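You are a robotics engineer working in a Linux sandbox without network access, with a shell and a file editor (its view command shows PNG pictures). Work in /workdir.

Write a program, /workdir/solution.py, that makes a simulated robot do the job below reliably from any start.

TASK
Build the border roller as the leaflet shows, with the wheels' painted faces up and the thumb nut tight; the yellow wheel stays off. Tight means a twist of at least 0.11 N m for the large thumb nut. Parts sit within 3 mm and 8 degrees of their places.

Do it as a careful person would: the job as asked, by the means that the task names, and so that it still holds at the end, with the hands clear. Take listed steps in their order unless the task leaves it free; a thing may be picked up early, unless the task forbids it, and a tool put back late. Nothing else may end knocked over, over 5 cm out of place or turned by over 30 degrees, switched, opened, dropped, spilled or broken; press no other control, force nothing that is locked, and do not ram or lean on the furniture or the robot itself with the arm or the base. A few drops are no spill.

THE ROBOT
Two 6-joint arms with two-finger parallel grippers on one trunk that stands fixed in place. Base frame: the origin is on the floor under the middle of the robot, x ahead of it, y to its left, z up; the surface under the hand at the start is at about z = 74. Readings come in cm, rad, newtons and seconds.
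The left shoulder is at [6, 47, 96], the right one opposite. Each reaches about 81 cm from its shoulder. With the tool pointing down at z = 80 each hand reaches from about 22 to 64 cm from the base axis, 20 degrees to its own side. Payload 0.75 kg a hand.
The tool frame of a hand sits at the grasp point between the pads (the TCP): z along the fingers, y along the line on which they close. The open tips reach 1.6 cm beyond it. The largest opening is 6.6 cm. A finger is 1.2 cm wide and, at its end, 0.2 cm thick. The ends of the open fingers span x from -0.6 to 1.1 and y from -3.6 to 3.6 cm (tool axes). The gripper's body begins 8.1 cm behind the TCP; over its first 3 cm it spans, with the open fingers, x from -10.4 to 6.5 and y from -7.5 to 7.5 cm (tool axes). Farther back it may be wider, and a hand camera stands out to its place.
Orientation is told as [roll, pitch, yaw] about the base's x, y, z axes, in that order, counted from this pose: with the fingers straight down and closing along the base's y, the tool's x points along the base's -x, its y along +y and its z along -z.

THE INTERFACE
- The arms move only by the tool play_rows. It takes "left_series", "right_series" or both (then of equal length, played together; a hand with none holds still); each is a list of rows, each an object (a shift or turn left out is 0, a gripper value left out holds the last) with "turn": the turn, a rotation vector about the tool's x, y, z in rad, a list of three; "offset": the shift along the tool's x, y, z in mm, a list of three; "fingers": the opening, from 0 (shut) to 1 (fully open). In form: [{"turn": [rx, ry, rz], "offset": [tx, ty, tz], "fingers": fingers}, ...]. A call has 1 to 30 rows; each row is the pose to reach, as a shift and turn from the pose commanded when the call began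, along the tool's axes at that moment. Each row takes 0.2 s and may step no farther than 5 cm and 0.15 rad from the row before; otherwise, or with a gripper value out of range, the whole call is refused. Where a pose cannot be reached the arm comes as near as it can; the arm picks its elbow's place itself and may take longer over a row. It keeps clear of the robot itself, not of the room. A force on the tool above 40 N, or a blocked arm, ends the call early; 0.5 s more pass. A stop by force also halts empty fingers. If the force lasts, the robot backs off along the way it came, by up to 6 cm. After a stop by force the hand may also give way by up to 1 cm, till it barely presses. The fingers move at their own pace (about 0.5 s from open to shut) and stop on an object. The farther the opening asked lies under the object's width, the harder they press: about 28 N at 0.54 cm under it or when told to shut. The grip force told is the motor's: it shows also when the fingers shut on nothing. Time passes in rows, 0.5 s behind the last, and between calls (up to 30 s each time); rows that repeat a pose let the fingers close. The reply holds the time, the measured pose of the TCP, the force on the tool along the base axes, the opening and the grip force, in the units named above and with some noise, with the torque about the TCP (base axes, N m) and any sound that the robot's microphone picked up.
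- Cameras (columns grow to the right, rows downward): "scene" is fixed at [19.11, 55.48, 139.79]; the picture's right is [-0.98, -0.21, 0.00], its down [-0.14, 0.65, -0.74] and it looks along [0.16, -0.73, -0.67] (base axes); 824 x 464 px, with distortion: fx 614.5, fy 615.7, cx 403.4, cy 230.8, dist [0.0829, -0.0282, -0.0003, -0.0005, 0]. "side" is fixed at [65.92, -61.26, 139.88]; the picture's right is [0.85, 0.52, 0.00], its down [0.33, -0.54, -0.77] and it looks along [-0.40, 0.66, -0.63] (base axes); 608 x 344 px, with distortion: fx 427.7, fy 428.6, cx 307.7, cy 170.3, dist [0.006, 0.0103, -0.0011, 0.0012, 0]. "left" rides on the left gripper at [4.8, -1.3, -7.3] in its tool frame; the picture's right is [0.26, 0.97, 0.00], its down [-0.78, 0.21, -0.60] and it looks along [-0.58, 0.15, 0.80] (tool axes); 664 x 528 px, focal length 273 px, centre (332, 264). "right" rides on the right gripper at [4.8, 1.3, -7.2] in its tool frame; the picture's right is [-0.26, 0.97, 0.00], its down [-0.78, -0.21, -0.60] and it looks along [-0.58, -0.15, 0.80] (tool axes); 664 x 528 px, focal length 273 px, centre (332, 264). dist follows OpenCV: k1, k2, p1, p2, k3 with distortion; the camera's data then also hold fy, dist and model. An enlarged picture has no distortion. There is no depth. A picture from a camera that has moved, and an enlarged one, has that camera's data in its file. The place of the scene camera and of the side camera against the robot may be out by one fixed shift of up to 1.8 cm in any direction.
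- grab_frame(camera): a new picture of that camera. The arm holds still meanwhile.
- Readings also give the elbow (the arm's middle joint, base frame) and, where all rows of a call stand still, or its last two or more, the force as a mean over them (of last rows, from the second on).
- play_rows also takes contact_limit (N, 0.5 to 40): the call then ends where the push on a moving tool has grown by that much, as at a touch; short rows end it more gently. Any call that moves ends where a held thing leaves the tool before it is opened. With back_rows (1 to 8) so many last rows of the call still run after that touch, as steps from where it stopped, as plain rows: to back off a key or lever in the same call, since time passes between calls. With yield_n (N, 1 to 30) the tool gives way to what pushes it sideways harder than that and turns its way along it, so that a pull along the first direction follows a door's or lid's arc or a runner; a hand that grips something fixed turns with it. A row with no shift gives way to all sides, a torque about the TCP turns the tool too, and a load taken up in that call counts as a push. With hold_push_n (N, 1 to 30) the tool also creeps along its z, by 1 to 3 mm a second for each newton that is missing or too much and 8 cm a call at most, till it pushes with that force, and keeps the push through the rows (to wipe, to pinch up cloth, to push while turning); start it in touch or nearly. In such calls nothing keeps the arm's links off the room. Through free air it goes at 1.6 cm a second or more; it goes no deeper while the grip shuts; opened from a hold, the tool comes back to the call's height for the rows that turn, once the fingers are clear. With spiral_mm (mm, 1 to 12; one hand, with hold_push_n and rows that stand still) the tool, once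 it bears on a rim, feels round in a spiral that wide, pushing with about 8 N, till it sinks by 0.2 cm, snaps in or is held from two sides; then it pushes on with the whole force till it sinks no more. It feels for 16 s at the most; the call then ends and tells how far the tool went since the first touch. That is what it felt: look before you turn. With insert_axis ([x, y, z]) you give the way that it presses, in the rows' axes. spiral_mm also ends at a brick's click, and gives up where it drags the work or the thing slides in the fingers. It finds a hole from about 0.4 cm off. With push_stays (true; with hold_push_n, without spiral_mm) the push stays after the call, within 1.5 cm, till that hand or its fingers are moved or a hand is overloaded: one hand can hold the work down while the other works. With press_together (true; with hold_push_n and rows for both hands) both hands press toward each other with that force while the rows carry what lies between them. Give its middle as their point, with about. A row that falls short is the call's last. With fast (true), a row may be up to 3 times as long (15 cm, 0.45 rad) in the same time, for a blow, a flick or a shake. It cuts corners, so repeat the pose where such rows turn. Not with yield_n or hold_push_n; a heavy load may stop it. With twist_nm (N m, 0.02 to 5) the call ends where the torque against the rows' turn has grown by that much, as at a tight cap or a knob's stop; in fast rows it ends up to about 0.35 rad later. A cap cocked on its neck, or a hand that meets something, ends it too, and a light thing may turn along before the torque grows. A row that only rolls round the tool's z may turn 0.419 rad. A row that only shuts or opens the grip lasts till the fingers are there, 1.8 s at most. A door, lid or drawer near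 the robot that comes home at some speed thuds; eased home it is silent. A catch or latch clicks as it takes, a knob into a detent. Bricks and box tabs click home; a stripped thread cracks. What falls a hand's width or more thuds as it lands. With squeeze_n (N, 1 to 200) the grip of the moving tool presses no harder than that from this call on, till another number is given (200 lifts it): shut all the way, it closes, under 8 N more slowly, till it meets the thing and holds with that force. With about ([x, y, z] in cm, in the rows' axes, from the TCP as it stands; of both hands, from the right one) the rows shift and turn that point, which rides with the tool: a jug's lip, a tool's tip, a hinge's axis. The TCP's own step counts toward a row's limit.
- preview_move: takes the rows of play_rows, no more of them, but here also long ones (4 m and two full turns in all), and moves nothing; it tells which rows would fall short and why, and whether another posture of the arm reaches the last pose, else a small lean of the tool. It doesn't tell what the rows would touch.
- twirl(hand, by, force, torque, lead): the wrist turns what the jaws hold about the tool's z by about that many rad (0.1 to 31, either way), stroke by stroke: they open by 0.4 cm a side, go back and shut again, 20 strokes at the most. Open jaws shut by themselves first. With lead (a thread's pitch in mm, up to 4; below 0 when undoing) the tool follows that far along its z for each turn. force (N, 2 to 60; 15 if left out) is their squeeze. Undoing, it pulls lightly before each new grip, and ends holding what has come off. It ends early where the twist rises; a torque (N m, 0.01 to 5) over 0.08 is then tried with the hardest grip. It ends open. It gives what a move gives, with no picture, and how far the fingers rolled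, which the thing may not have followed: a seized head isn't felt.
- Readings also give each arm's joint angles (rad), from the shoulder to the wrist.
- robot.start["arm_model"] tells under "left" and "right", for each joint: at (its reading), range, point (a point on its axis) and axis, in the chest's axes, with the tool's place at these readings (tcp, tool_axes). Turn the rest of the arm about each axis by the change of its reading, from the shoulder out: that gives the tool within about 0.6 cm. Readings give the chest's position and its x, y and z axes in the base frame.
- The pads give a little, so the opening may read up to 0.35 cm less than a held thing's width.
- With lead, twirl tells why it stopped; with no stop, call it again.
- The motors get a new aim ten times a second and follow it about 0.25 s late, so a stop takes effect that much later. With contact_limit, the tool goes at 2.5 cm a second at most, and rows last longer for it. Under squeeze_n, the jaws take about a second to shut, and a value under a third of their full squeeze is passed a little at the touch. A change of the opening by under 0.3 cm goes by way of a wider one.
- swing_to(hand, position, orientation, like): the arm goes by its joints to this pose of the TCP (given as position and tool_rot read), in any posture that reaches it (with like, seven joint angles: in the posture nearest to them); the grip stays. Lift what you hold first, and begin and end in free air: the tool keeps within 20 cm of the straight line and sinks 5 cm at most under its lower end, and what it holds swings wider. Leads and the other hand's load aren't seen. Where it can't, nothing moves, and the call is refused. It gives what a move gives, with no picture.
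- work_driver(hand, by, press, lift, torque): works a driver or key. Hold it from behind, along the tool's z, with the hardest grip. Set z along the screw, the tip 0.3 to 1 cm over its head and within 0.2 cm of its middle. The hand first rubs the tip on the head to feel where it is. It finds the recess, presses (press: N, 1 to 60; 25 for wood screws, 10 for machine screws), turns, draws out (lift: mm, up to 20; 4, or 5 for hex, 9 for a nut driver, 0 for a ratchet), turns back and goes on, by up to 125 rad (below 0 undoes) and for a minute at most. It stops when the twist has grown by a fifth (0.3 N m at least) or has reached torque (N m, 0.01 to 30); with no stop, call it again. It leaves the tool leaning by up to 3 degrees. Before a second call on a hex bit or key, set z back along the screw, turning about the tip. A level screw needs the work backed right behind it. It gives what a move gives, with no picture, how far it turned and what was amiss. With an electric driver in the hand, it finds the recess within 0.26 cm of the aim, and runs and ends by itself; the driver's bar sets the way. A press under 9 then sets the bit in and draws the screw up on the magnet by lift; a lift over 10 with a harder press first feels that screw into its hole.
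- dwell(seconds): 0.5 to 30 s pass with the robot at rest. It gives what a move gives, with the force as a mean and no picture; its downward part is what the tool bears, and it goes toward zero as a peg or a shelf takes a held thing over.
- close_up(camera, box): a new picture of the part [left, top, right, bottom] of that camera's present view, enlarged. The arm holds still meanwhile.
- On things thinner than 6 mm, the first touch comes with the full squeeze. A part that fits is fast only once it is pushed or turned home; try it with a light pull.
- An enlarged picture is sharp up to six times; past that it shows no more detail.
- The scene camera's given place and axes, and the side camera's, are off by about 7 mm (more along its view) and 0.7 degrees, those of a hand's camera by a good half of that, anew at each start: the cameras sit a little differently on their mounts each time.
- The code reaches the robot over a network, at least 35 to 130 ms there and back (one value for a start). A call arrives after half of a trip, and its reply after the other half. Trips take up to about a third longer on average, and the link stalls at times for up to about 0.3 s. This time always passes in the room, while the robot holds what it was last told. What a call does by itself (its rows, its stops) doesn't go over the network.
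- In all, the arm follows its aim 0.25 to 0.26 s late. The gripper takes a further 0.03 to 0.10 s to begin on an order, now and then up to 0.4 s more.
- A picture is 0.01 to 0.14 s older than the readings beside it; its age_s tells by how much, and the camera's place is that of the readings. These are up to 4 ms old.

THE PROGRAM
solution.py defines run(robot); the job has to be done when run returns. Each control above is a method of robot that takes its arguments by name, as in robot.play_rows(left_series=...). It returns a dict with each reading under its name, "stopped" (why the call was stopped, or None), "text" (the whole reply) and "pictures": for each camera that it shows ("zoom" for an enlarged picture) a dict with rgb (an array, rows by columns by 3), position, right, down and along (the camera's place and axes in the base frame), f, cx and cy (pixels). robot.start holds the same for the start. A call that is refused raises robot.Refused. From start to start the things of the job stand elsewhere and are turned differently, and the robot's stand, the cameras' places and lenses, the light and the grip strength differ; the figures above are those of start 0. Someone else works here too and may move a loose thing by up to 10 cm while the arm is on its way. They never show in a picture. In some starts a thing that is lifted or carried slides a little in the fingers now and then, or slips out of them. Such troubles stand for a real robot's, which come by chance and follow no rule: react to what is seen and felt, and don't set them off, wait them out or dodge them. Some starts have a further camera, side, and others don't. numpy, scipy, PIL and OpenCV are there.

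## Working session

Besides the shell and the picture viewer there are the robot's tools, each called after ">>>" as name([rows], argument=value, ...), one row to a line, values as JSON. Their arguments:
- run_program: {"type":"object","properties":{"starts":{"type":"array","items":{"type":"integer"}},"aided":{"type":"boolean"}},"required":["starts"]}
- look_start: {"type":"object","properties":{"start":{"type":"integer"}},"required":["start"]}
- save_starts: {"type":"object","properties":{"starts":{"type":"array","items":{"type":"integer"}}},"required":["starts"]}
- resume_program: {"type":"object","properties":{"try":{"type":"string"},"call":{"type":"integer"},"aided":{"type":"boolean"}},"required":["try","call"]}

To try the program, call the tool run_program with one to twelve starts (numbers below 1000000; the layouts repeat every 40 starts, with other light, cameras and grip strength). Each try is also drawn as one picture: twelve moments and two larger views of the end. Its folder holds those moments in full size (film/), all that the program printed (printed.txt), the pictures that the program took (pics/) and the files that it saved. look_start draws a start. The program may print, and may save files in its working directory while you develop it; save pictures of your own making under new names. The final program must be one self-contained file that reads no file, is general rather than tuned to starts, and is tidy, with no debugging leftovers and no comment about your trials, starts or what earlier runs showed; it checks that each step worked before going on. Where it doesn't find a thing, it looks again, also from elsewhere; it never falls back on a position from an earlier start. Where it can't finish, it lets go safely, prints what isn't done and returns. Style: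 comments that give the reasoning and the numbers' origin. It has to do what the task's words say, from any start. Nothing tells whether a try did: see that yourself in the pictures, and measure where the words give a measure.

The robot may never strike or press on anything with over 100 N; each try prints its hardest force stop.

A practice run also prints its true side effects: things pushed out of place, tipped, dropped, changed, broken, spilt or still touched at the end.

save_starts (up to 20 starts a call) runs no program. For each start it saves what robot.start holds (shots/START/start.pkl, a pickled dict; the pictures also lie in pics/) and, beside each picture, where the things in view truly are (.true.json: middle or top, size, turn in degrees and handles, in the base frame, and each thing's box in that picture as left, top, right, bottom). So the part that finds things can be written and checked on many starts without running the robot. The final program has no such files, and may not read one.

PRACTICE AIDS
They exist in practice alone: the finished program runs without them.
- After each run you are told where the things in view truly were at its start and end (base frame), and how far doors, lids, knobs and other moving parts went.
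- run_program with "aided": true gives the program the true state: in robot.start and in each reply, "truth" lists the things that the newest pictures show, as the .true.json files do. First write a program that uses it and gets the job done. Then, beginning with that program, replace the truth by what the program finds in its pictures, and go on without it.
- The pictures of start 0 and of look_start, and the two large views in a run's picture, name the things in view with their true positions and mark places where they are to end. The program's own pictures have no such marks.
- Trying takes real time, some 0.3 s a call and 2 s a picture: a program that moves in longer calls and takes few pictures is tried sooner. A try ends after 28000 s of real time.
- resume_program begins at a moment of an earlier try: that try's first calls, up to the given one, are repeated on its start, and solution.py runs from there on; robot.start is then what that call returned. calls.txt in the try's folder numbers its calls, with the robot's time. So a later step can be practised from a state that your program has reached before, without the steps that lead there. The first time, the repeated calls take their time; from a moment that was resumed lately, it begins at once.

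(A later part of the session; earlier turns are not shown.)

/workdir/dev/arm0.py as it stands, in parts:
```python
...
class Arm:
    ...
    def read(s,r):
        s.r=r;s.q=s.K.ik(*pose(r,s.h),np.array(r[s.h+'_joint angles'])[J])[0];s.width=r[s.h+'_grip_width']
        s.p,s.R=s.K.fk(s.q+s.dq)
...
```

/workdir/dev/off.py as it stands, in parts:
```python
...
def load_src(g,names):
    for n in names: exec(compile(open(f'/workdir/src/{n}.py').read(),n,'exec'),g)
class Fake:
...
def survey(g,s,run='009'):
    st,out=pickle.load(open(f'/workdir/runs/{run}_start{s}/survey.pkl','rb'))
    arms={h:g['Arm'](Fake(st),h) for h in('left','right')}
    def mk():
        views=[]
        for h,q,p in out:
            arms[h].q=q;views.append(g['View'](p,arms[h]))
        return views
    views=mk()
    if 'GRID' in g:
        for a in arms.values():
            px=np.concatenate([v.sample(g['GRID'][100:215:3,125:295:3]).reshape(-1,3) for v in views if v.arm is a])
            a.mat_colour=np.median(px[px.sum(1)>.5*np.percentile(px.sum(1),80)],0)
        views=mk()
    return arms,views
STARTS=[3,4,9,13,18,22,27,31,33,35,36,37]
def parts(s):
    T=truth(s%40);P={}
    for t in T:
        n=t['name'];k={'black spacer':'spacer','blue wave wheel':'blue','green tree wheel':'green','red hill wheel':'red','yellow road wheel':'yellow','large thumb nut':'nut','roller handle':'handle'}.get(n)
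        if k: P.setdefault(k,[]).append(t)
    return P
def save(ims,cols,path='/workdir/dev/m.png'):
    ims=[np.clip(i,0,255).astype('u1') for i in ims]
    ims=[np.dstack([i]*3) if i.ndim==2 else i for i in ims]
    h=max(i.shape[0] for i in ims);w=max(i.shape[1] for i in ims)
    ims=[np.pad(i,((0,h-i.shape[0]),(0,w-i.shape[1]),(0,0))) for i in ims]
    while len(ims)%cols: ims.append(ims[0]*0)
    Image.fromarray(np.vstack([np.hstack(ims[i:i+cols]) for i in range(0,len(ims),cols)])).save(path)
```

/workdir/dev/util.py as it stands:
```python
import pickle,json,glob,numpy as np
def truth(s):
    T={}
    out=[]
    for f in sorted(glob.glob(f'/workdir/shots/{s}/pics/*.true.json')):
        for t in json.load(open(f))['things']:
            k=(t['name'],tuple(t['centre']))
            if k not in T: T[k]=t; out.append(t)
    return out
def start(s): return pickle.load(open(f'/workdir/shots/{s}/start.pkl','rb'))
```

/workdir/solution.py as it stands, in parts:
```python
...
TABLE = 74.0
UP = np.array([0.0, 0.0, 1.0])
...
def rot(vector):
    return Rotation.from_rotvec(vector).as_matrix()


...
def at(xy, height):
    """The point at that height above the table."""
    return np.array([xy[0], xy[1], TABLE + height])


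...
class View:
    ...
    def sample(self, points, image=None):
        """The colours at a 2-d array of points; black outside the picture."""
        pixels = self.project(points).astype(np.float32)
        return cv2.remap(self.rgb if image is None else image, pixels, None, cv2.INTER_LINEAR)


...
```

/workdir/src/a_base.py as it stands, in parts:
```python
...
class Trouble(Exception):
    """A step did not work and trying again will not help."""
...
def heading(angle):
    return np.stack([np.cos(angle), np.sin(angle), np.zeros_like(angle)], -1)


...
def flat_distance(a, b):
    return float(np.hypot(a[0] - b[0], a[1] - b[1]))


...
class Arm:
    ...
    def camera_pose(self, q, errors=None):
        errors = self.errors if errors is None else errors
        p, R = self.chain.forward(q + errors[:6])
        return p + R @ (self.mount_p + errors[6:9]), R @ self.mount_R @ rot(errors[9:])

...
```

View /workdir/dev/m.png

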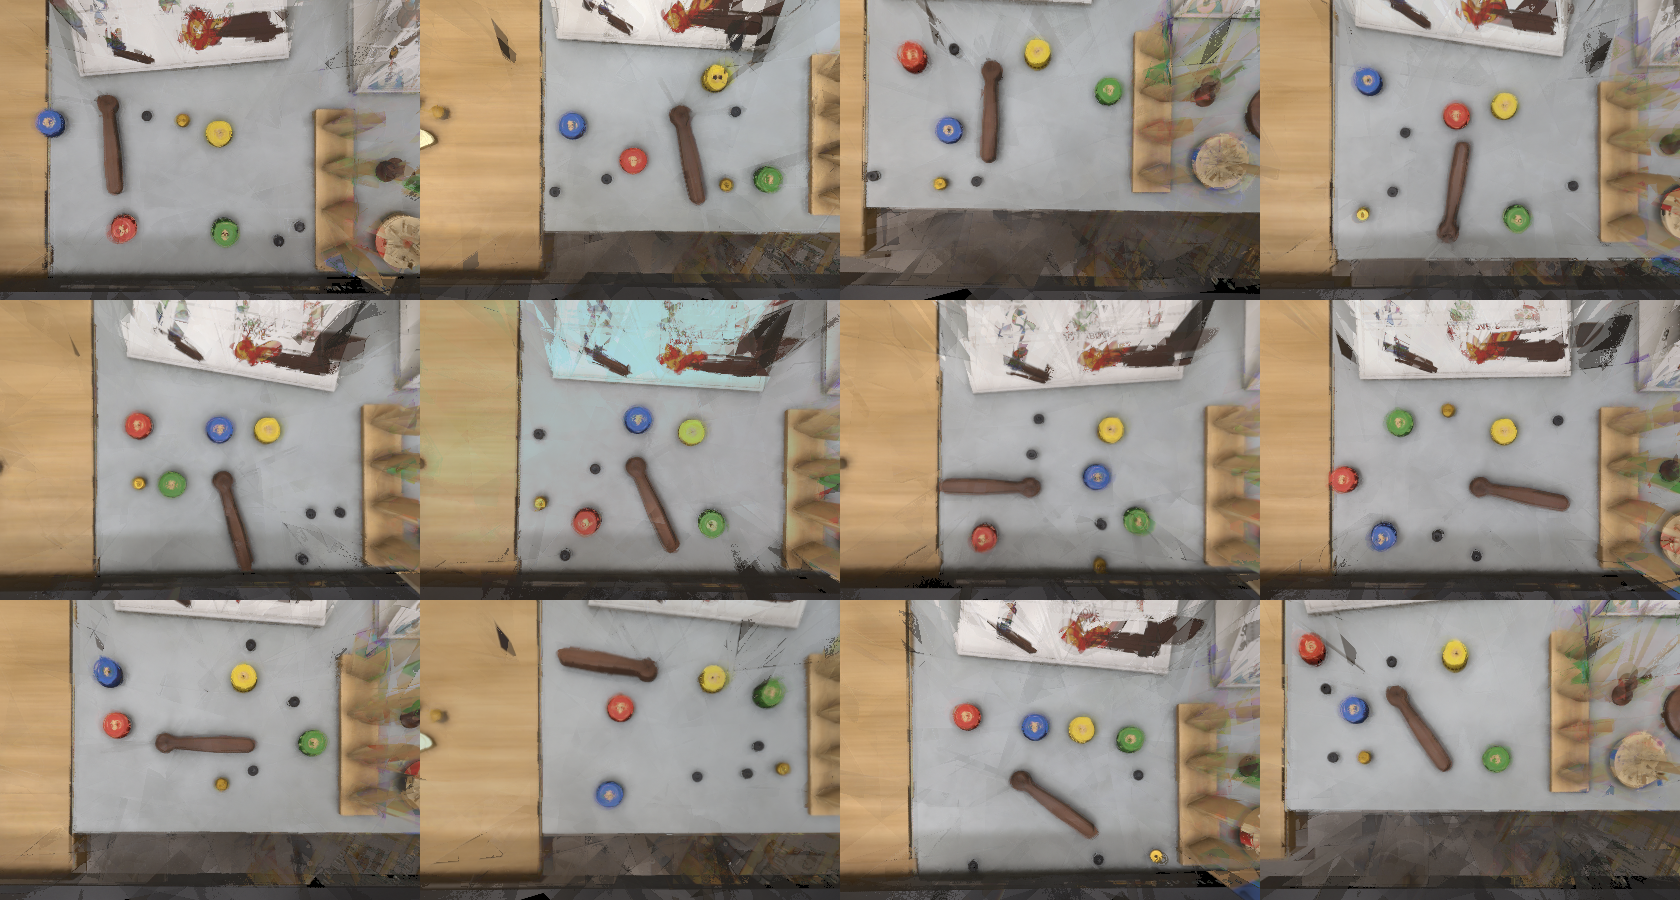

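```bash
cd /workdir; cat > src/b_see.py <<'E'


# ---------------------------------------------------------------- seeing

# A round thing is known by its rims: radius, depth under the top face, and the arc that shows.
# An arc is a range of the cosine between the rim's outward normal and the way to the camera.
# The sizes were measured in enlarged pictures.
Shape = namedtuple("Shape", "radius height rims")
ALL, NEAR, FAR = (-1, 1), (0.4, 1), (-1, -0.4)
WHEEL = Shape(2.6, 1.6, [(0.435, 0, ALL), (1.1, 0, ALL), (2.2, 0, ALL)])
SPACER = Shape(1.0, 0.8, [(0.44, 0, ALL), (0.96, 0, FAR), (0.98, 0.8, NEAR), (0.44, 0.7, (-1, -0.8))])
NUT = Shape(1.25, 1.4, [(0.34, 0, ALL), (1.15, 0, ALL)])
HEAD = Shape(1.9, 1.8, [(1.7, 0, ALL), (1.88, 0.15, (-1, 0.2))])
AXLE = Shape(0.4, 10.3, [(0.2, 0, ALL), (0.3, 0.1, (-1, 0.3))])

# Hues as (log red/green, log blue/green) against the grey mat, measured likewise.
PAINTS = {"blue": (-0.34, 0.52), "green": (-0.43, -0.64), "red": (0.9, -0.14), "yellow": (0.13, -1.0)}
GREY, HUB, BRASS, BROWN, BOARD = (0, 0), (0.17, -0.29), (0.2, -0.85), (0.29, -0.13), (0.3, -0.55)

SHAPES = {"spacer": SPACER, "nut": NUT, "handle": AXLE, **dict.fromkeys(PAINTS, WHEEL)}


def hue_distance(colour, wanted):
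    hue = np.log(colour[..., ::2] + 0.02) - np.log(colour[..., 1:2] + 0.02)
    return np.linalg.norm(hue - wanted, axis=-1)


def edge_field(image, blur):
    """Each pixel's edge as (cos, sin) of twice its normal's angle, so that light-to-dark and
    dark-to-light count alike. The length nears 1 where a colour steps by far more than 10 %."""
    smooth = np.log(cv2.GaussianBlur(image, (0, 0), blur) + 0.08)
    down, right = np.gradient(smooth * 2.5 * blur, axis=(0, 1))
    size = np.sqrt((right ** 2 + down ** 2).sum(2)) + 1e-6
    field = np.dstack([(right ** 2 - down ** 2).sum(2), 2 * (right * down).sum(2)])
    return (field / (size * (size + 0.1))[..., None]).astype(np.float32)


class View:
    """A picture of a hand camera, taken at the arm's last reading. Colours count against
    the mat's, which takes out each camera's cast and brightness."""

    def __init__(self, picture, arm):
        self.arm, self.q, self.raw = arm, arm.q, picture["rgb"]
        self.f, self.middle = picture["f"], np.array([picture["cx"], picture["cy"]])
        self.update()

    def update(self):
        self.c, self.R = self.arm.camera_pose(self.q)
        rgb = (self.raw / self.arm.mat_colour).astype(np.float32)
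        # An overexposed channel is taken to be as bright as the brightest.
        self.rgb = np.where(self.raw >= 248, rgb.max(2, keepdims=True), rgb)

    def project(self, points, pose=None):
        c, R = pose or (self.c, self.R)
        local = (points - c) @ R
        return self.middle + self.f * local[..., :2] / np.maximum(local[..., 2:], 1e-3)

    def sample(self, points, image=None, corner=0):
        """The colours at a 2-d array of points; black outside the picture."""
        pixels = (self.project(points) - corner).astype(np.float32)
        return cv2.remap(self.rgb if image is None else image, pixels, None, cv2.INTER_LINEAR)

    def colour(self, centre, radius):
        """The median colour on a level circle."""
        turns = np.linspace(0, 2 * np.pi, 48, endpoint=False)
        return np.median(self.sample(centre + radius * heading(turns)[None])[0], axis=0)

    def kind_at(self, shape, centre):
        """What the colours on the top face make of a thing whose rims fit there."""
        face = self.colour(centre, 0.75)
        if shape is SPACER:
            return "spacer" if hue_distance(face, GREY) < 0.25 else None
        if shape is NUT:
            # Seen from straight above the brass glints, and outshines the mat.
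            return "nut" if hue_distance(face, BRASS) < 0.55 or face.mean() > 1.15 else None
        # The wooden hub tells a wheel from the leaflet's prints, whose hubs are olive.
        paint = self.colour(centre, 1.65)
        kind = min(PAINTS, key=lambda name: hue_distance(paint, PAINTS[name]))
        return kind if hue_distance(face, HUB) < 0.35 and hue_distance(paint, PAINTS[kind]) < 0.5 else None

    def fit(self, shape, centre, reach, rise=0.0, tilt=0.0, axis=UP):
        """Lays the shape's rims on the picture's edges, within `reach` to the side of `centre`
        (the middle of the top face), `rise` along the axis and `tilt` of the axis.
        Returns the centre, the axis and the match, 0 to 1."""
        toward = self.c - centre
        side = np.cross(axis, toward + 1e-3)
        side /= np.linalg.norm(side)
        frame = np.array([np.cross(side, axis), side, axis])
        # Rising along the line of sight leaves the thing's place in the picture alone.
        shifts = np.array([frame[0], side, toward / (toward @ axis)])
        ring = heading(np.linspace(0, 2 * np.pi, 40, endpoint=False))
        arcs = [(r, depth, ring[(ring[:, 0] >= lo) & (ring[:, 0] <= hi)]) for r, depth, (lo, hi) in shape.rims]
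        points = np.vstack([r * arc - depth * UP for r, depth, arc in arcs])
        tangents = np.vstack([np.cross(UP, arc) for _, _, arc in arcs]) @ frame
        run = self.project(centre + points @ frame + 0.01 * tangents) - self.project(centre + points @ frame)
        angle = 2 * np.arctan2(run[:, 0], -run[:, 1])
        normals = np.stack([np.cos(angle), np.sin(angle)], -1)

        bounds = self.project(centre + (1.5 * reach + 1.3 * shape.radius + rise) * ring @ frame)
        corner = np.clip(bounds.min(0) - 8, 0, None).astype(int)
        end = np.clip(bounds.max(0) + 8, 0, 1e4).astype(int)
        crop = self.rgb[corner[1]:end[1], corner[0]:end[0]]
        if min(crop.shape[:2]) < 10:
            return centre, axis, 0.0
        scale = self.f / np.linalg.norm(toward)

        def match(poses, field):
            turned = (points + np.cross(poses[:, None, 3:], points)) @ frame
            edges = self.sample(centre + poses[:, None, :3] @ shifts + turned, field, corner)
            return (edges * normals).sum(2).mean(1)

        # Cross-entropy search: draw poses, keep the best, draw again from their spread.
        random = np.random.default_rng(0)
        limit = np.array([reach, reach, rise, tilt, tilt, 0])
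        coarse = max(0.03 * max(rim[0] for rim in shape.rims) + 0.012 * reach, 0.8 / scale)
        field = edge_field(crop, coarse * scale)
        draws = int(min(8000, (300 + 4 * (reach / coarse) ** 2) * (1 + 8 * rise)))
        poses = random.uniform(-1, 1, (draws, 6)) * limit * [1, 1, 0.8, 0.3, 0.3, 0]
        poses = poses[np.argsort(-match(poses, field))[:1]]
        spread = np.diag(np.minimum(limit, [1.5 * coarse, 1.5 * coarse, 0.2, 0.08, 0.08, 0]) ** 2)
        for step in range(16 if rise else 8):
            if step == 5:
                field = edge_field(crop, max(0.8, 0.012 * scale))
            poses = np.clip(random.multivariate_normal(poses.mean(0), spread, 300 if rise else 100), -limit, limit)
            scores = match(poses, field)
            poses = poses[np.argsort(-scores)[:len(poses) // 10]]
            spread = 0.2 * spread + 1.6 * np.cov(poses.T)
        best = poses.mean(0)
        return centre + best[:3] @ shifts, rot(best[3:] @ frame) @ axis, float(scores.max())
E
cat > src/c_find.py <<'E'


# ---------------------------------------------------------------- finding the things

# The table is searched on this grid, which spans what the two arms reach.
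CELL = 0.2
GRID = np.stack(np.meshgrid(np.arange(12, 72, CELL), np.arange(-42, 42, CELL), [TABLE], indexing="ij"), -1)[:, :, 0]

# The handle's half width along its length, from the axle.
HANDLE_OUTLINE = [(-1.9, 0), (-1.3, 1.4), (0, 1.9), (1.3, 1.4), (2.2, 0.95), (4.5, 0.95), (11, 1.45),
                  (16.4, 1.35), (17.4, 1.0), (17.8, 0)]

Sighting = namedtuple("Sighting", "thing view pixel")


class Thing:
    """A part that stands on the table. p is the middle of its top face, for the handle the
    axle's tip; `way` is the heading from the axle along the handle."""

    def __init__(self, kind, p, way=0.0):
        self.kind, self.shape, self.way = kind, SHAPES[kind], way
        self.p = at(p, self.shape.height)


def band(image, inner, outer):
    """The mean of a grid image over a ring round each cell."""
    steps = np.arange(-int(outer / CELL), int(outer / CELL) + 1) * CELL
    distance = np.hypot(*np.meshgrid(steps, steps))
    kernel = ((distance >= inner) & (distance <= outer)).astype(np.float32)
    return cv2.filter2D(image.astype(np.float32), -1, kernel / kernel.sum())


def peaks(score, least):
    """The grid points of a score's peaks, the best first."""
    cells = np.argwhere((score == ndimage.maximum_filter(score, 11)) & (score > least))
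    found = []
    for cell in sorted(map(tuple, cells), key=lambda cell: -score[cell]):
        if all(flat_distance(GRID[cell], other) > 2 for other in found):
            found.append(GRID[cell])
    return found


def learn_camera(arm, views):
    """The mat fills most of the table, so its colour is the median of what is not dark.
    What is dark from every pose is the arm's own fingers."""
    colours = np.vstack([view.sample(GRID[100:215:3, 125:295:3], view.raw).reshape(-1, 3) for view in views])
    light = colours.mean(1)
    arm.mat_colour = np.median(colours[light > 0.5 * np.percentile(light, 80)], axis=0)
    lightest = np.max([view.raw.mean(2) for view in views], axis=0) / arm.mat_colour.mean()
    arm.clear = cv2.erode((lightest > 0.55).astype(np.float32), np.ones((9, 9)))


def find_wheels(views):
    """Sightings of the wheels. An uncalibrated arm sees a thing up to 6 cm off its place,
    but there is one wheel of each colour, so the colour tells which sightings go together."""
    seen = {kind: [] for kind in PAINTS}
    for view in views:
        top = view.sample(GRID + WHEEL.height * UP)
        for kind, paint in PAINTS.items():
            painted = hue_distance(top, paint) < 0.4
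            for point in peaks(band(painted, 1.3, 2.1) - band(painted, 0, 0.9), 0.6)[:3]:
                centre, _, match = view.fit(WHEEL, point + WHEEL.height * UP, 0.4)
                if match > 0.5 and view.kind_at(WHEEL, centre) == kind:
                    seen[kind].append((view, centre))
    sightings = []
    for kind, found in seen.items():
        groups = [[(view, b) for view, b in found if flat_distance(a, b) < 7] for _, a in found]
        group = max(groups, key=len, default=[])
        if group:
            wheel = Thing(kind, np.median([centre for _, centre in group], axis=0))
            sightings += [Sighting(wheel, view, view.project(centre)) for view, centre in group]
    return sightings


def calibrate(arms, sightings):
    """Finds each arm's errors and the things' places together, so that the sightings of a
    thing from all poses of both arms agree. Returns the sightings that do."""
    things = list(dict.fromkeys(s.thing for s in sightings))
    # What the task tells of the errors: 2 to 6 degrees in all, and a camera some
    # millimetres and under a degree off its mount. The places are hardly held at all.
    spread = np.r_[np.radians([2, 1.5, 1.5, 3, 2, 3]), [0.5] * 3, np.radians([0.4] * 3)]
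    spread = np.r_[spread, spread, [20] * 2 * len(things)]
    expected = np.concatenate([np.zeros(24)] + [thing.p[:2] for thing in things])

    def misses(x):
        """In units of 0.3 pixels of the whole picture, the scatter of a fit."""
        errors = dict(zip(arms, x[:24].reshape(2, 12)))
        points = {thing: np.r_[xy, thing.p[2]] for thing, xy in zip(things, x[24:].reshape(-1, 2))}
        poses = {view: view.arm.camera_pose(view.q, errors[view.arm]) for view in {s.view for s in sightings}}
        return np.array([(s.view.project(points[s.thing], poses[s.view]) - s.pixel)
                         * s.view.arm.picture["f"] / s.view.f / 0.3 for s in sightings])

    def residuals(x, softness):
        miss = misses(x)
        miss /= (1 + (miss ** 2).sum(1, keepdims=True) / softness ** 2) ** 0.25
        return np.r_[miss.ravel(), (x - expected) / spread]

    x = np.r_[arms[0].errors, arms[1].errors, expected[24:]]
    for softness, cut in ((10, 30), (3, 6), (3, 6)):
        x = least_squares(residuals, x, args=(softness,), x_scale="jac", max_nfev=15).x
        sightings = [s for s, miss in zip(sightings, misses(x)) if np.linalg.norm(miss) < cut]
        if len(sightings) < 10:
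            raise Trouble("the parts are not seen well enough to calibrate the arms")
    for arm, errors in zip(arms, x[:24].reshape(2, 12)):
        arm.errors = errors
    for thing, xy in zip(things, x[24:].reshape(-1, 2)):
        thing.p = at(xy, thing.shape.height)
    calibrate.rms = misses(x).std() * .3 #DEV
    return sightings


def plan_view(views):
    """The table from above: the median of all views at the height of the low parts. Tall
    things and prints on the slanting leaflet lie elsewhere in each view, and fade."""
    level = GRID + 0.7 * UP
    stack = np.array([view.sample(level) for view in views])
    shown = np.array([view.sample(level, view.arm.clear) > 0.99 for view in views])
    stack[~shown] = np.inf
    middle = (shown.sum(0) // 2)[None, :, :, None]
    return np.nan_to_num(np.take_along_axis(np.sort(stack, axis=0), middle, 0)[0], posinf=0)


def find_small_parts(views, plan):
    """Sightings of spacers and nut: small spots on even ground, whose rims fit in the views."""
    tone = np.log(plan + 0.05)
    ground = band(tone, 1.9, 2.6)
    unevenness = np.sqrt(np.abs(band(tone ** 2, 1.9, 2.6) - ground ** 2).sum(2))
    contrast = np.linalg.norm(band(tone, 0, 0.9) - ground, axis=2)
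    sightings = []
    for point in peaks(contrast - 0.6 * unevenness, 0.25)[:20]:
        around = point + 1.5 * heading(np.arange(6.0))[None]
        near = [view for view in views if view.sample(around, view.arm.clear).min() > 0.99
                and flat_distance(view.c, point) < 1.5 * (view.c[2] - TABLE)]
        for kind in ("spacer", "nut"):
            shape = SHAPES[kind]
            fits = [(view, *view.fit(shape, at(point, shape.height), 0.6)) for view in near]
            fits = [(view, centre) for view, centre, _, match in fits
                    if match > 0.55 and view.kind_at(shape, centre) == kind]
            if fits and len(fits) >= len(near) / 2:
                thing = Thing(kind, np.median([centre for _, centre in fits], axis=0))
                sightings += [Sighting(thing, view, view.project(centre)) for view, centre in fits]
    return sightings


def find_handle(plan):
    """The handle's outline, tried at all headings on what is brown. The head counts by being
    anything but mat, since wheels may cover it."""
    brown = ((hue_distance(plan, BROWN) < 0.19) & (plan.mean(2) < 0.9)).astype(np.float32)
    covered = ((hue_distance(plan, GREY) > 0.15) | (plan.mean(2) < 0.5)).astype(np.float32)
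    steps = np.arange(-100, 101) * CELL
    x, y = np.meshgrid(steps, steps, indexing="ij")
    head = band(covered, 1.2, 1.9)
    best = (0.0, None)
    for way in np.radians(np.arange(-180, 180, 3)):
        along, across = x * np.cos(way) + y * np.sin(way), np.abs(y * np.cos(way) - x * np.sin(way))
        outside = np.where(along < 17.8, across - np.interp(along, *zip(*HANDLE_OUTLINE)),
                           np.hypot(along - 17.8, across))
        inner, outer = (along > 2.8) & (outside < 0), (along > 2.8) & (outside > 0.2) & (outside < 1.2)
        score = cv2.filter2D(brown, -1, inner / inner.sum() - outer / outer.sum()) * (0.5 + 0.5 * head)
        cell = np.unravel_index(score.argmax(), score.shape)
        if score[cell] > best[0]:
            best = (score[cell], Thing("handle", GRID[cell], way))
    find_handle.score = best[0] #DEV
    return best[1] if best[0] > 0.55 else None
E
python3 - <<'E'
s=open('/workdir/dev/off.py').read()
i=s.index('    def mk():');j=s.index('    return arms,views')
s=s[:i]+"""    views=[]
    for h,q,p in out:
        arms[h].q=q;views.append(g['View'](p,arms[h]))
    for a in arms.values(): g['learn_camera'](a,[v for v in views if v.arm is a])
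    for v in views: v.update()
"""+s[j:]
open('/workdir/dev/off.py','w').write(s)
E
cat > dev/t9.py <<'E'
from off import *
import time
load_src(globals(),['a_base','b_see','c_find'])
CAL={};ims=[]
for s in STARTS:
    arms,views=survey(globals(),s);P=parts(s);A=list(arms.values());t=[time.time()]
    S=find_wheels(views);t.append(time.time())
    S2=calibrate(A,S);t.append(time.time());e0=np.array([a.errors for a in A])
    for v in views: v.update()
    plan=plan_view(views);T=find_small_parts(views,plan);t.append(time.time())
    S3=calibrate(A,S2+T);t.append(time.time())
    for v in views: v.update()
    plan=plan_view(views);H=find_handle(plan);t.append(time.time())
    things=list(dict.fromkeys(x.thing for x in S3))
    err=lambda th:min((np.round((th.p[:2]-q['centre'][:2])*10).astype(int).tolist() for q in P.get(th.kind,[dict(centre=[0,0])])),key=np.linalg.norm)
    h=P['handle'][0];ax=at(h['centre'],0)-7.95*heading(np.radians(h['yaw']))
    print(s,len(S),len(S2),len(T),len(S3),'rms',calibrate.rms.round(2),np.diff(t).round(1),*[f'{th.kind}{err(th)}x{sum(x.thing is th for x in S3)}' for th in things],'H',round(find_handle.score,2),(H.p-ax)[:2]*10,round(np.degrees(H.way)-h['yaw']))
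    for a,e in zip(A,e0): print('    ',a.errors[:6]*57.3,a.errors[6:9]*10,a.errors[9:]*57.3,'| change',(a.errors-e)[:6]*57.3,(a.errors-e)[6:9]*10)
    CAL[s]={h:a.errors for h,a in arms.items()};ims.append(plan[::-1,::-1]*170)
pickle.dump(CAL,open('cal.pkl','wb'));save(ims,4)
E
cd dev; python3 t9.py
```

```text
3 28 28 24 52 rms 0.27 [1.2 0.6 2.3 0.6 1.3] blue[-6, 0]x8 green[-6, 0]x6 red[-6, 1]x5 yellow[-6, 1]x9 spacer[-7, 0]x5 spacer[-6, 1]x5 spacer[-7, 0]x4 nut[-6, 1]x10 H 0.86 [-6.2   2.07] 1
     [ 0.71  0.33 -0.01 -2.26  1.07  3.14] [ 3.45  1.35 -9.39] [ 0.04 -0.14 -0.19] | change [-0.02 -0.08  0.06 -0.02 -0.08  0.04] [-0.55  0.28 -0.22]
     [ 0.07 -0.31  0.5   0.05  0.93  2.8 ] [-3.    2.23 -4.78] [-0.15 -0.07 -0.01] | change [ 0.06 -0.43  0.56 -0.21 -0.38  0.11] [ 0.42 -0.05  0.12]
4 34 34 37 71 rms 0.32 [1.4 0.6 2.2 1.1 1.3] blue[4, -1]x11 green[3, -1]x6 red[3, -1]x11 yellow[3, -2]x6 spacer[3, -1]x5 spacer[3, -1]x10 spacer[4, -1]x10 nut[3, -1]x8 nut[120, 305]x4 H 0.8 [-330.46  469.12] 254
     [ 0.41 -0.13 -0.26 -0.74 -0.3   0.04] [ 3.32 -3.09  0.09] [-0.36 -0.45 -0.32] | change [-0.    0.02 -0.12  0.09  0.08 -0.05] [-0.4   0.03  0.17]
     [-0.52  0.15  0.1   0.82 -0.76 -2.96] [-4.5  -0.02  1.3 ] [-0.25  0.11  0.01] | change [-0.01  0.05 -0.01 -0.02  0.08  0.02] [ 0.41  0.28 -0.07]
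9 31 31 22 53 rms 0.33 [1.1 0.7 2.6 0.7 1.3] blue[2, -4]x8 green[-2, -5]x10 red[4, -5]x6 yellow[0, -6]x7 spacer[3, -6]x2 spacer[3, -2]x8 spacer[5, -2]x4 nut[3, -2]x8 H 0.93 [ 0.55 -4.23] -1
     [ 2.25 -0.11 -0.28 -4.44 -1.48  0.11] [ 1.77 -3.44 -1.83] [0.09 0.27 0.22] | change [-0.09  0.19 -0.19  0.11  0.03 -0.1 ] [-0.73 -0.46 -0.13]
     [-1.44  0.41 -0.12  1.94  1.67  2.3 ] [-7.77  2.22  1.53] [-0.45 -0.37 -0.25] | change [-0.06  0.18 -0.19  0.06 -0.   -0.03] [-0.51  0.46  0.95]
13 35 35 27 62 rms 0.31 [1.6 0.9 2.5 0.8 1.4] blue[-2, 1]x8 green[-1, 2]x7 red[-2, 2]x10 yellow[-2, 2]x10 spacer[-2, 2]x6 spacer[-1, 3]x8 spacer[-2, 2]x8 nut[-1, 2]x5 H 0.87 [-1.71  0.19] 1
     [ 1.13  0.19 -0.22 -3.21  0.64 -0.13] [ 5.59  0.53 -1.47] [ 0.19 -0.27 -0.21] | change [-0.   -0.36  0.57 -0.13 -0.35  0.01] [1.27 0.21 0.55]
     [ 0.26  0.36 -0.61 -0.67  0.91  2.14] [-1.61 -1.57  3.22] [-0.12 -0.09 -0.01] | change [-0.1   0.01 -0.09  0.19 -0.05  0.02] [-0.76  0.17  0.71]
18 44 44 18 62 rms 0.22 [1.7 0.7 2.7 0.7 1.3] blue[-1, 5]x11 green[-1, 4]x11 red[-3, 5]x11 yellow[0, 5]x11 spacer[1, 3]x4 spacer[1, 3]x4 spacer[0, 3]x2 nut[-3, 4]x8 H 0.85 [0.21 3.42] 0
     [-0.26  0.11 -0.04 -1.23  1.73  2.08] [3.95 0.35 6.16] [0.26 0.37 0.22] | change [ 0.03  0.   -0.06  0.01  0.03  0.03] [-0.19 -0.06  0.13]
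     [-0.14 -0.1  -0.13  2.07 -0.74  0.97] [ 5.59  1.51 -9.89] [0.05 0.08 0.08] | change [ 0.02 -0.05  0.04 -0.06  0.05  0.04] [-0.24 -0.39 -0.65]
22 32 32 27 59 rms 0.29 [1.5 0.8 3.2 0.6 1.7] blue[-3, -5]x10 green[-4, -3]x5 red[-1, -2]x7 yellow[-4, -5]x10 spacer[0, -1]x6 spacer[0, -4]x7 spacer[-1, -3]x10 nut[0, -2]x4 H 0.85 [-5.05 -4.6 ] -1
     [ 1.82 -0.26  0.24 -3.21 -1.41  2.02] [ 1.22  4.17 11.08] [-0.46  0.11  0.01] | change [-0.01  0.02  0.01 -0.05 -0.02 -0.02] [ 0.39  0.02 -0.26]
     [-0.27 -0.01  0.37 -1.51  1.99 -0.06] [-1.5  -3.27 -4.53] [ 0.   -0.37 -0.26] | change [ 0.   -0.03  0.01  0.01 -0.06  0.06] [-0.51  0.24 -0.19]
27 28 28 25 53 rms 0.24 [1.4 0.6 3.4 0.6 1.6] blue[1, -2]x8 green[1, -2]x4 red[3, -3]x6 yellow[0, -3]x10 spacer[1, -3]x9 spacer[1, -2]x6 spacer[1, -4]x10 H 0.9 [ 3.39 -2.51] 1
     [-0.21 -0.32  0.08  1.43 -0.83  0.27] [-7.74  0.77  3.89] [0.13 0.13 0.1 ] | change [ 0.05 -0.08  0.1  -0.07 -0.16 -0.03] [-0.34  0.02 -1.43]
     [ 0.43  0.01 -0.31 -1.73  0.88  3.32] [-2.57  0.4   5.9 ] [-0.73  0.32  0.31] | change [-0.04  0.12 -0.05 -0.04  0.09  0.02] [ 0.51  0.23 -0.5 ]
31 35 35 27 62 rms 0.3 [1.4 0.9 3.3 0.9 1.4] blue[-1, 1]x5 green[-1, 1]x10 red[-1, 0]x9 yellow[-2, 1]x11 spacer[-2, 2]x6 spacer[-2, 0]x6 spacer[-2, 1]x6 nut[-2, 1]x9 H 0.92 [-2.17 -1.04] -1
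     [ 0.41 -0.01  0.17 -1.22  0.33 -0.06] [ 3.5  -2.63 -0.56] [-0.11  0.11  0.1 ] | change [-0.09  0.07 -0.09  0.08 -0.08 -0.05] [-1.22 -0.14 -0.45]
     [-0.87 -0.06 -0.12  2.23  1.27  0.93] [-6.33 -6.48  7.72] [-0.08  0.17  0.18] | change [-0.13  0.1  -0.14  0.12  0.04 -0.09] [-0.66  0.3  -0.18]
33 36 36 33 69 rms 0.37 [1.4 0.9 3.4 1.5 1.8] blue[4, 0]x7 green[2, 0]x10 red[3, 1]x10 yellow[3, 1]x9 spacer[3, 0]x6 spacer[3, 1]x4 spacer[3, 1]x9 nut[3, 1]x11 nut[223, 226]x3 H 0.91 [ 5.61 -0.49] -2
     [ 0.45  0.22  0.24 -0.98 -1.74 -3.74] [ 2.19  3.96 -3.47] [0.3  0.13 0.15] | change [ 0.05  0.07 -0.25  0.03  0.27 -0.06] [0.15 0.9  0.02]
     [-1.91 -0.05  0.2   4.88 -0.18 -3.85] [ 0.63  2.6  -3.61] [-0.25  0.1  -0.03] | change [-0.06  0.02  0.03  0.05  0.01 -0.11] [ 0.14 -0.02 -0.07]
35 31 31 26 57 rms 0.32 [1.6 0.6 3.4 1.  1.8] blue[0, 4]x11 green[2, 4]x5 red[0, 4]x9 yellow[1, 5]x6 spacer[2, 4]x7 spacer[2, 3]x7 spacer[1, 4]x8 nut[2, 3]x4 H 0.66 [3.81 8.29] 1
     [ 0.97  0.04  0.14 -3.95  0.49  0.51] [1.23 2.11 2.09] [ 0.11 -0.15 -0.14] | change [ 0.    0.22 -0.15  0.01  0.11  0.  ] [ 0.24 -0.53 -1.04]
     [-0.57  0.01 -0.03  2.95 -0.79  2.23] [-5.18 -4.13  3.76] [-0.06  0.2   0.22] | change [ 0.04  0.11 -0.03  0.05 -0.07 -0.  ] [0.2  0.66 0.02]
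36 41 41 26 67 rms 0.3 [1.9 0.9 2.5 0.7 1.5] blue[0, 4]x10 green[2, 4]x10 red[-3, 4]x10 yellow[0, 5]x11 spacer[2, 4]x7 spacer[1, 1]x6 spacer[-1, 1]x5 nut[3, 1]x1 nut[279, 377]x7 H 0.93 [-1.73  2.68] 0
     [-1.01  0.28 -0.12  1.11  1.52  0.24] [0.38 1.98 4.43] [-0.27  0.06  0.03] | change [ 0.07  0.06 -0.12  0.08 -0.   -0.04] [-0.48  0.04  0.8 ]
     [ 0.54  0.17 -0.29  0.34 -0.97  1.15] [-5.55  1.66  0.39] [-0.36 -0.24 -0.17] | change [-0.14  0.27 -0.19  0.17  0.2  -0.11] [ 0.74  0.48 -0.35]
37 30 30 30 60 rms 0.36 [1.7 1.1 4.  1.3 1.8] blue[-2, 0]x9 green[-1, 0]x10 red[-2, 0]x4 yellow[-2, 0]x7 spacer[-2, 0]x8 spacer[-1, 0]x4 spacer[-2, 1]x5 nut[-2, 0]x8 nut[-5, -264]x5 H 0.88 [-4.12  0.4 ] 1
     [-0.46  0.09 -0.11  1.01  0.92 -1.41] [3.66 0.69 0.59] [ 0.27 -0.04 -0.01] | change [ 0.04 -0.24  0.26 -0.14 -0.1   0.11] [ 0.19 -0.05  0.16]
     [ 0.49 -0.07 -0.01 -1.38  0.47  0.8 ] [ 5.41 -0.06  0.6 ] [-0.1  -0.18 -0.11] | change [-0.08 -0.17  0.1   0.06 -0.07 -0.05] [-0.13  0.18  0.57]
```

View /workdir/dev/m.png

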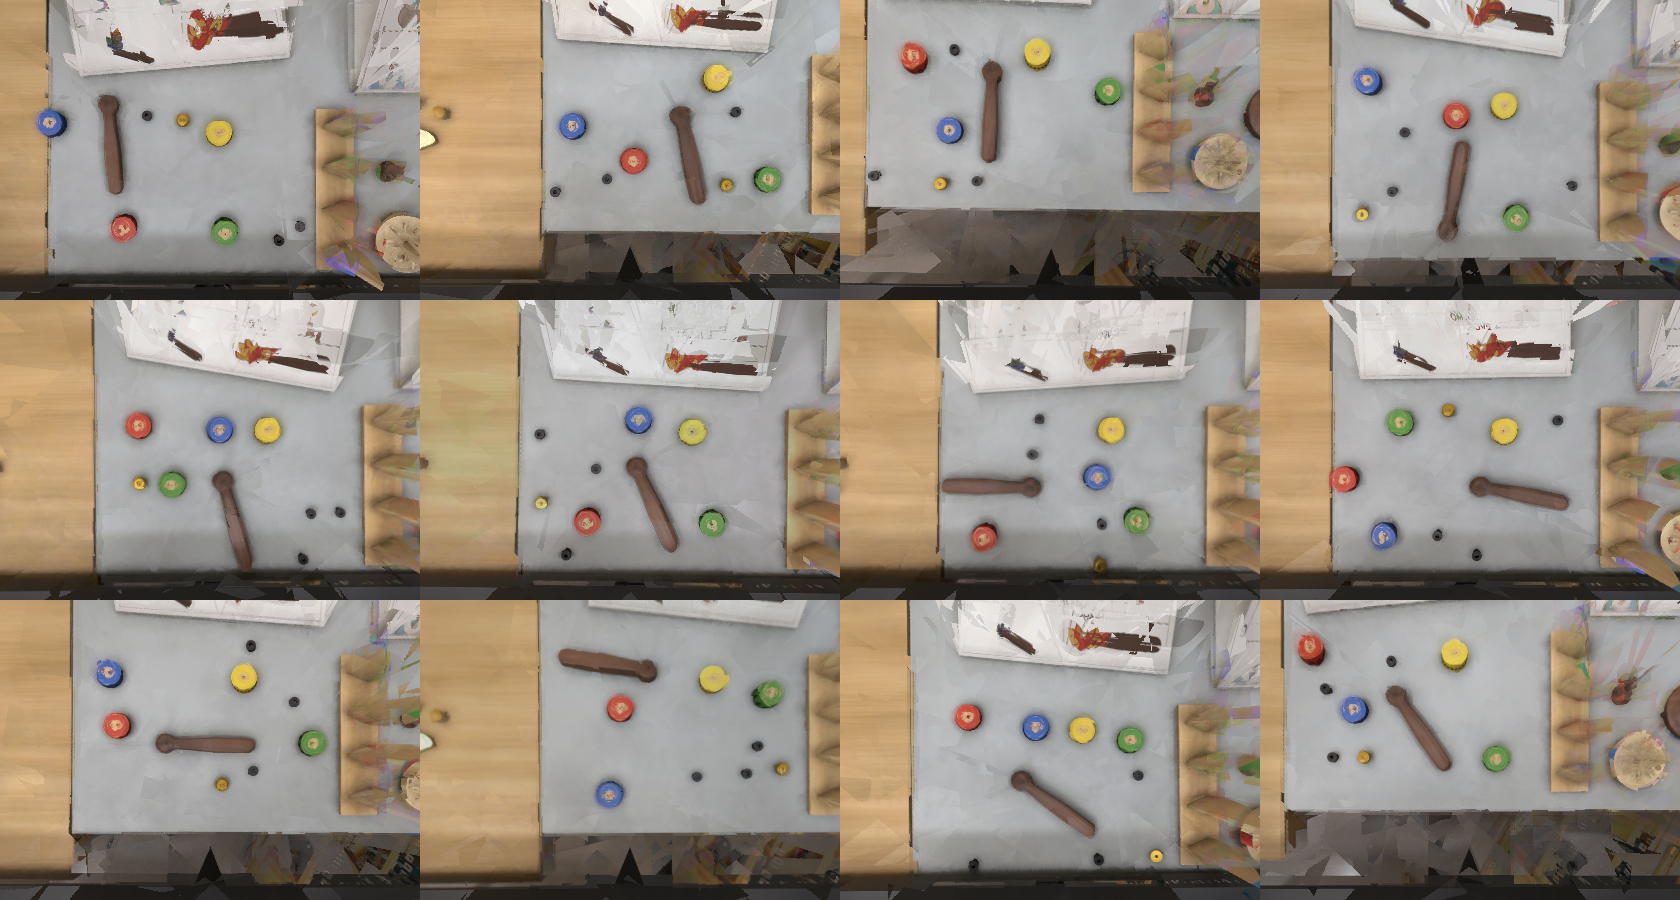

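```bash
cd /workdir/dev; cat > t11.py <<'E'
from off import *
load_src(globals(),['a_base','b_see','c_find'])
CAL=pickle.load(open('cal.pkl','rb'));ims=[]
for s in (27,36):
    arms,views=survey(globals(),s);P=parts(s)
    for h,a in arms.items(): a.errors=CAL[s][h]
    for v in views: v.update()
    X=at(P['nut'][0]['centre'],1.4);plan=plan_view(views)
    tone = np.log(plan + 0.05);ground = band(tone, 1.9, 2.6)
    un = np.sqrt(np.abs(band(tone ** 2, 1.9, 2.6) - ground ** 2).sum(2));co = np.linalg.norm(band(tone, 0, 0.9) - ground, axis=2)
    pk=peaks(co-.6*un,.25);print(len(pk),[i for i,p in enumerate(pk) if flat_distance(p,X)<1.5]);i,j=int((X[0]-12)/.2),int((X[1]+42)/.2);print(co[i,j],un[i,j])
    for v in views:
        g=np.linspace(-4,4,160);G=np.dstack(np.meshgrid(g,g,[0.]))+X
        ims.append(v.sample(G)*170);c,_,m=v.fit(NUT,X,.8)
        print(s,v.arm.side,round(m,2),v.kind_at(NUT,c),v.sample(X+1.5*heading(np.arange(6.))[None],v.arm.clear).min(),round(flat_distance(v.c,X)/(v.c[2]-74),2))
save(ims,7)
E
python3 t11.py
```

```text
56 [17]
0.8778832 0.9304032
27 left 0.33 None 0.0 0.8
27 left 0.0 None 0.0 1.07
27 left 0.0 None 0.0 1.1
27 left 0.0 None 0.0 0.65
27 left 0.06 None 0.0 1.22
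27 left 0.61 nut 0.0 1.28
27 left 0.63 nut 1.0 1.25
27 right 0.84 nut 1.0 0.37
27 right 0.0 None 0.0 0.72
27 right 0.72 nut 1.0 0.92
27 right 0.0 None 0.0 0.48
27 right 0.87 nut 1.0 0.53
27 right 0.12 None 0.0 0.96
27 right 0.68 nut 1.0 1.04
63 [8]
0.72960275 0.3460089
36 left 0.0 None 0.0 1.09
36 left 0.0 None 0.0 1.33
36 left 0.0 None 0.0 1.39
36 left 0.0 None 0.0 1.03
36 left 0.06 None 0.0 1.69
36 left 0.63 nut 1.0 1.62
36 left 0.08 None 0.0 1.6
36 right 0.83 nut 1.0 0.26
36 right 0.0 None 0.0 0.63
36 right 0.11 None 0.0 0.95
36 right 0.0 None 0.0 0.77
36 right 0.73 nut 0.0 0.15
36 right 0.0 None 0.0 0.92
36 right 0.05 None 0.0 1.06
```

View /workdir/dev/m.png

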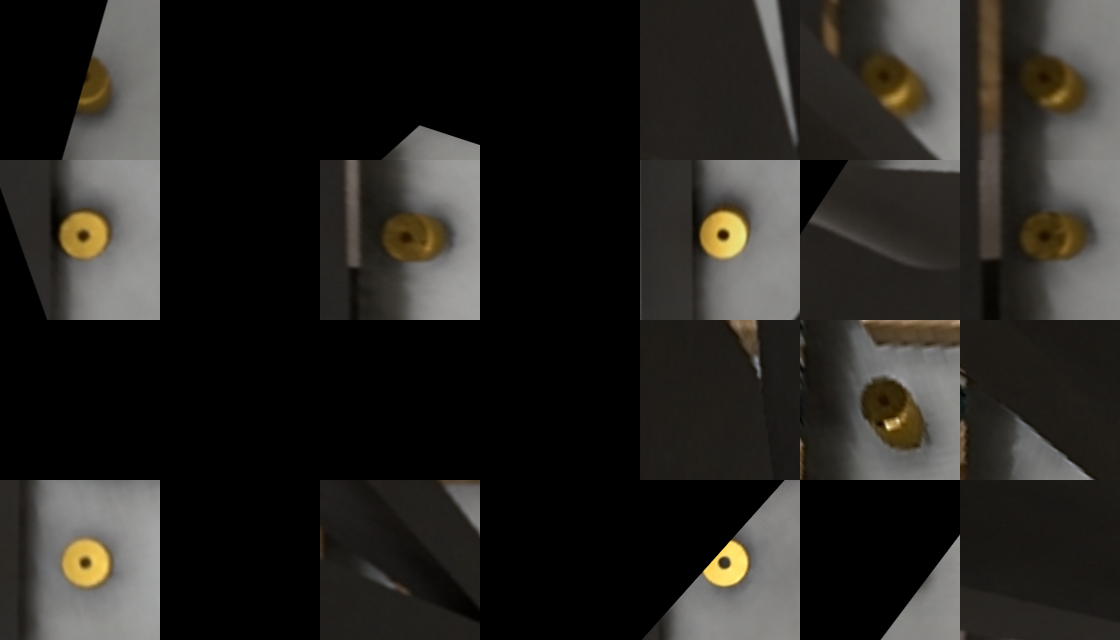

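```bash
cd /workdir; python3 - <<'E'
s=open('src/c_find.py').read()
i=s.index('def find_small_parts');j=s.index('def find_handle')
s=s[:i]+'''def is_ground(colour):
    """Grey mat or the wooden table beside it."""
    return ((hue_distance(colour, GREY) < 0.17) | (hue_distance(colour, BOARD) < 0.2)) & (colour.mean(-1) > 0.45)


def find_small_parts(views, plan):
    """Sightings of spacers and nut: spots darker or yellower than the ground round them,
    whose rims fit in most views that show them."""
    ground = cv2.medianBlur(np.clip(150 * plan, 1, 255).astype(np.uint8), 25) / 150
    share = plan / ground
    spots = {"spacer": share.mean(2) < 0.75, "nut": share[..., 2] < 0.75 * share[..., 1]}
    sightings = []
    for kind, spot in spots.items():
        shape = SHAPES[kind]
        for point in peaks(band(spot, 0, shape.radius) - band(spot, 1.8, 2.4), 0.45)[:20]:
            around = point + 1.5 * heading(np.arange(6.0))[None]
            near = [view for view in views if view.sample(around, view.arm.clear).min() > 0.99
                    and flat_distance(view.c, point) < 1.5 * (view.c[2] - TABLE)]
            fits = [(view, *view.fit(shape, at(point, shape.height), 0.8)) for view in near]
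            fits = [(view, centre) for view, centre, _, match in fits
                    if match > 0.55 and view.kind_at(shape, centre) == kind
                    and is_ground(view.colour(at(centre, 0.7), 2.0))]
            if fits and len(fits) >= len(near) / 2:
                thing = Thing(kind, np.median([centre for _, centre in fits], axis=0))
                sightings += [Sighting(thing, view, view.project(centre)) for view, centre in fits]
    return sightings


'''+'''def find_handle(plan):
    """The handle's outline, tried at all headings: brown inside, ground outside. The head
    counts by being anything but mat, since wheels may cover it."""
    brown = ((hue_distance(plan, BROWN) < 0.19) & (plan.mean(2) < 0.9)).astype(np.float32)
    ground = is_ground(plan) * (1 - brown)
    head = band((hue_distance(plan, GREY) > 0.15) | (plan.mean(2) < 0.5), 1.2, 1.9)
    steps = np.arange(-100, 101) * CELL
    x, y = np.meshgrid(steps, steps, indexing="ij")
    best = (0.0, None)
    for way in np.radians(np.arange(-180, 180, 3)):
        along, across = x * np.cos(way) + y * np.sin(way), np.abs(y * np.cos(way) - x * np.sin(way))
        outside = np.where(along < HANDLE_LENGTH, across - np.interp(along, *zip(*HANDLE_OUTLINE)),
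                           np.hypot(along - HANDLE_LENGTH, across))
        inner, outer = (along > 2.8) & (outside < 0), (along > 2.8) & (outside > 0.2) & (outside < 1.2)
        score = (cv2.filter2D(brown, -1, inner / inner.sum(), borderType=cv2.BORDER_CONSTANT)
                 * cv2.filter2D(ground, -1, outer / outer.sum(), borderType=cv2.BORDER_CONSTANT) * (1 + head) / 2)
        cell = np.unravel_index(score.argmax(), score.shape)
        if score[cell] > best[0]:
            best = (score[cell], Thing("handle", GRID[cell], way))
    find_handle.score = best[0] #DEV
    return best[1] if best[0] > 0.5 else None
'''
s=s.replace('''# The handle's half width along its length, from the axle.
HANDLE_OUTLINE = [(-1.9, 0), (-1.3, 1.4), (0, 1.9), (1.3, 1.4), (2.2, 0.95), (4.5, 0.95), (11, 1.45),
                  (16.4, 1.35), (17.4, 1.0), (17.8, 0)]
''','''# The handle's half width along its length, from the axle.
HANDLE_LENGTH = 17.8
HANDLE_OUTLINE = [(2.2, 0.95), (4.5, 0.95), (11, 1.45), (16.4, 1.35), (17.4, 1.0), (HANDLE_LENGTH, 0)]
''')
open('src/c_find.py','w').write(s)
E
cd dev; python3 t9.py | grep -v change | sed 's/blue.*yellow[^ ]* [^ ]* //'
```

```text
3 28 28 22 50 rms 0.27 [1.2 0.6 1.6 0.6 2. ] spacer[-7, 0]x3 spacer[-7, 0]x5 spacer[-6, 1]x5 nut[-6, 1]x9 H 0.82 [-6.2   2.07] 1
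4 34 34 33 67 rms 0.28 [1.3 0.6 1.7 1.2 2.2] spacer[2, -1]x5 spacer[4, -1]x10 spacer[3, -1]x10 nut[3, -1]x8 H 0.78 [ 1.54 -2.88] -1
9 31 31 22 53 rms 0.33 [1.2 0.9 1.8 0.7 2.1] spacer[3, -6]x2 spacer[3, -2]x8 spacer[5, -2]x4 nut[3, -2]x8 H 0.91 [ 0.55 -4.23] -1
13 35 35 27 62 rms 0.31 [1.6 0.5 1.8 1.  2.3] spacer[-2, 2]x6 spacer[-2, 2]x8 spacer[-1, 3]x8 nut[-1, 2]x5 H 0.86 [-1.71  0.19] 1
18 44 44 19 63 rms 0.23 [1.9 0.5 1.8 0.6 2.1] spacer[0, 3]x2 spacer[1, 3]x4 spacer[1, 3]x4 nut[-3, 4]x9 H 0.83 [0.21 3.42] 0
22 32 32 27 59 rms 0.29 [1.4 0.8 1.9 0.6 2. ] spacer[0, -1]x6 spacer[0, -4]x7 spacer[-1, -3]x10 nut[0, -2]x4 H 0.84 [-5.05 -4.6 ] -1
27 28 28 30 58 rms 0.24 [1.2 0.6 2.1 0.6 2. ] spacer[1, -2]x6 spacer[1, -4]x10 spacer[1, -3]x9 nut[2, -2]x5 H 0.88 [ 3.39 -2.51] 1
31 35 35 27 62 rms 0.3 [1.3 0.8 1.8 0.8 2. ] spacer[-2, 0]x6 spacer[-2, 2]x6 spacer[-2, 1]x6 nut[-2, 1]x9 H 0.91 [-0.17  0.96] -1
33 36 36 30 66 rms 0.36 [1.1 0.8 1.8 0.8 2. ] spacer[3, 1]x9 spacer[3, 1]x4 spacer[3, 0]x6 nut[3, 2]x11 H 0.9 [ 5.61 -0.49] -2
35 31 31 26 57 rms 0.32 [1.1 0.5 1.5 0.6 2. ] spacer[1, 4]x8 spacer[2, 3]x7 spacer[2, 4]x7 nut[2, 4]x4 H 0.66 [3.81 8.29] 1
36 41 41 20 61 rms 0.27 [1.6 0.6 1.7 0.8 2. ] spacer[1, 1]x6 spacer[2, 4]x7 spacer[-1, 1]x6 nut[3, 2]x1 H 0.94 [-1.73  0.68] 0
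37 30 30 24 54 rms 0.35 [1.1 0.5 1.7 0.6 1.9] spacer[-2, -1]x7 spacer[-1, 0]x4 spacer[-2, 0]x5 nut[-2, 0]x8 H 0.88 [-4.12  0.4 ] 1
```

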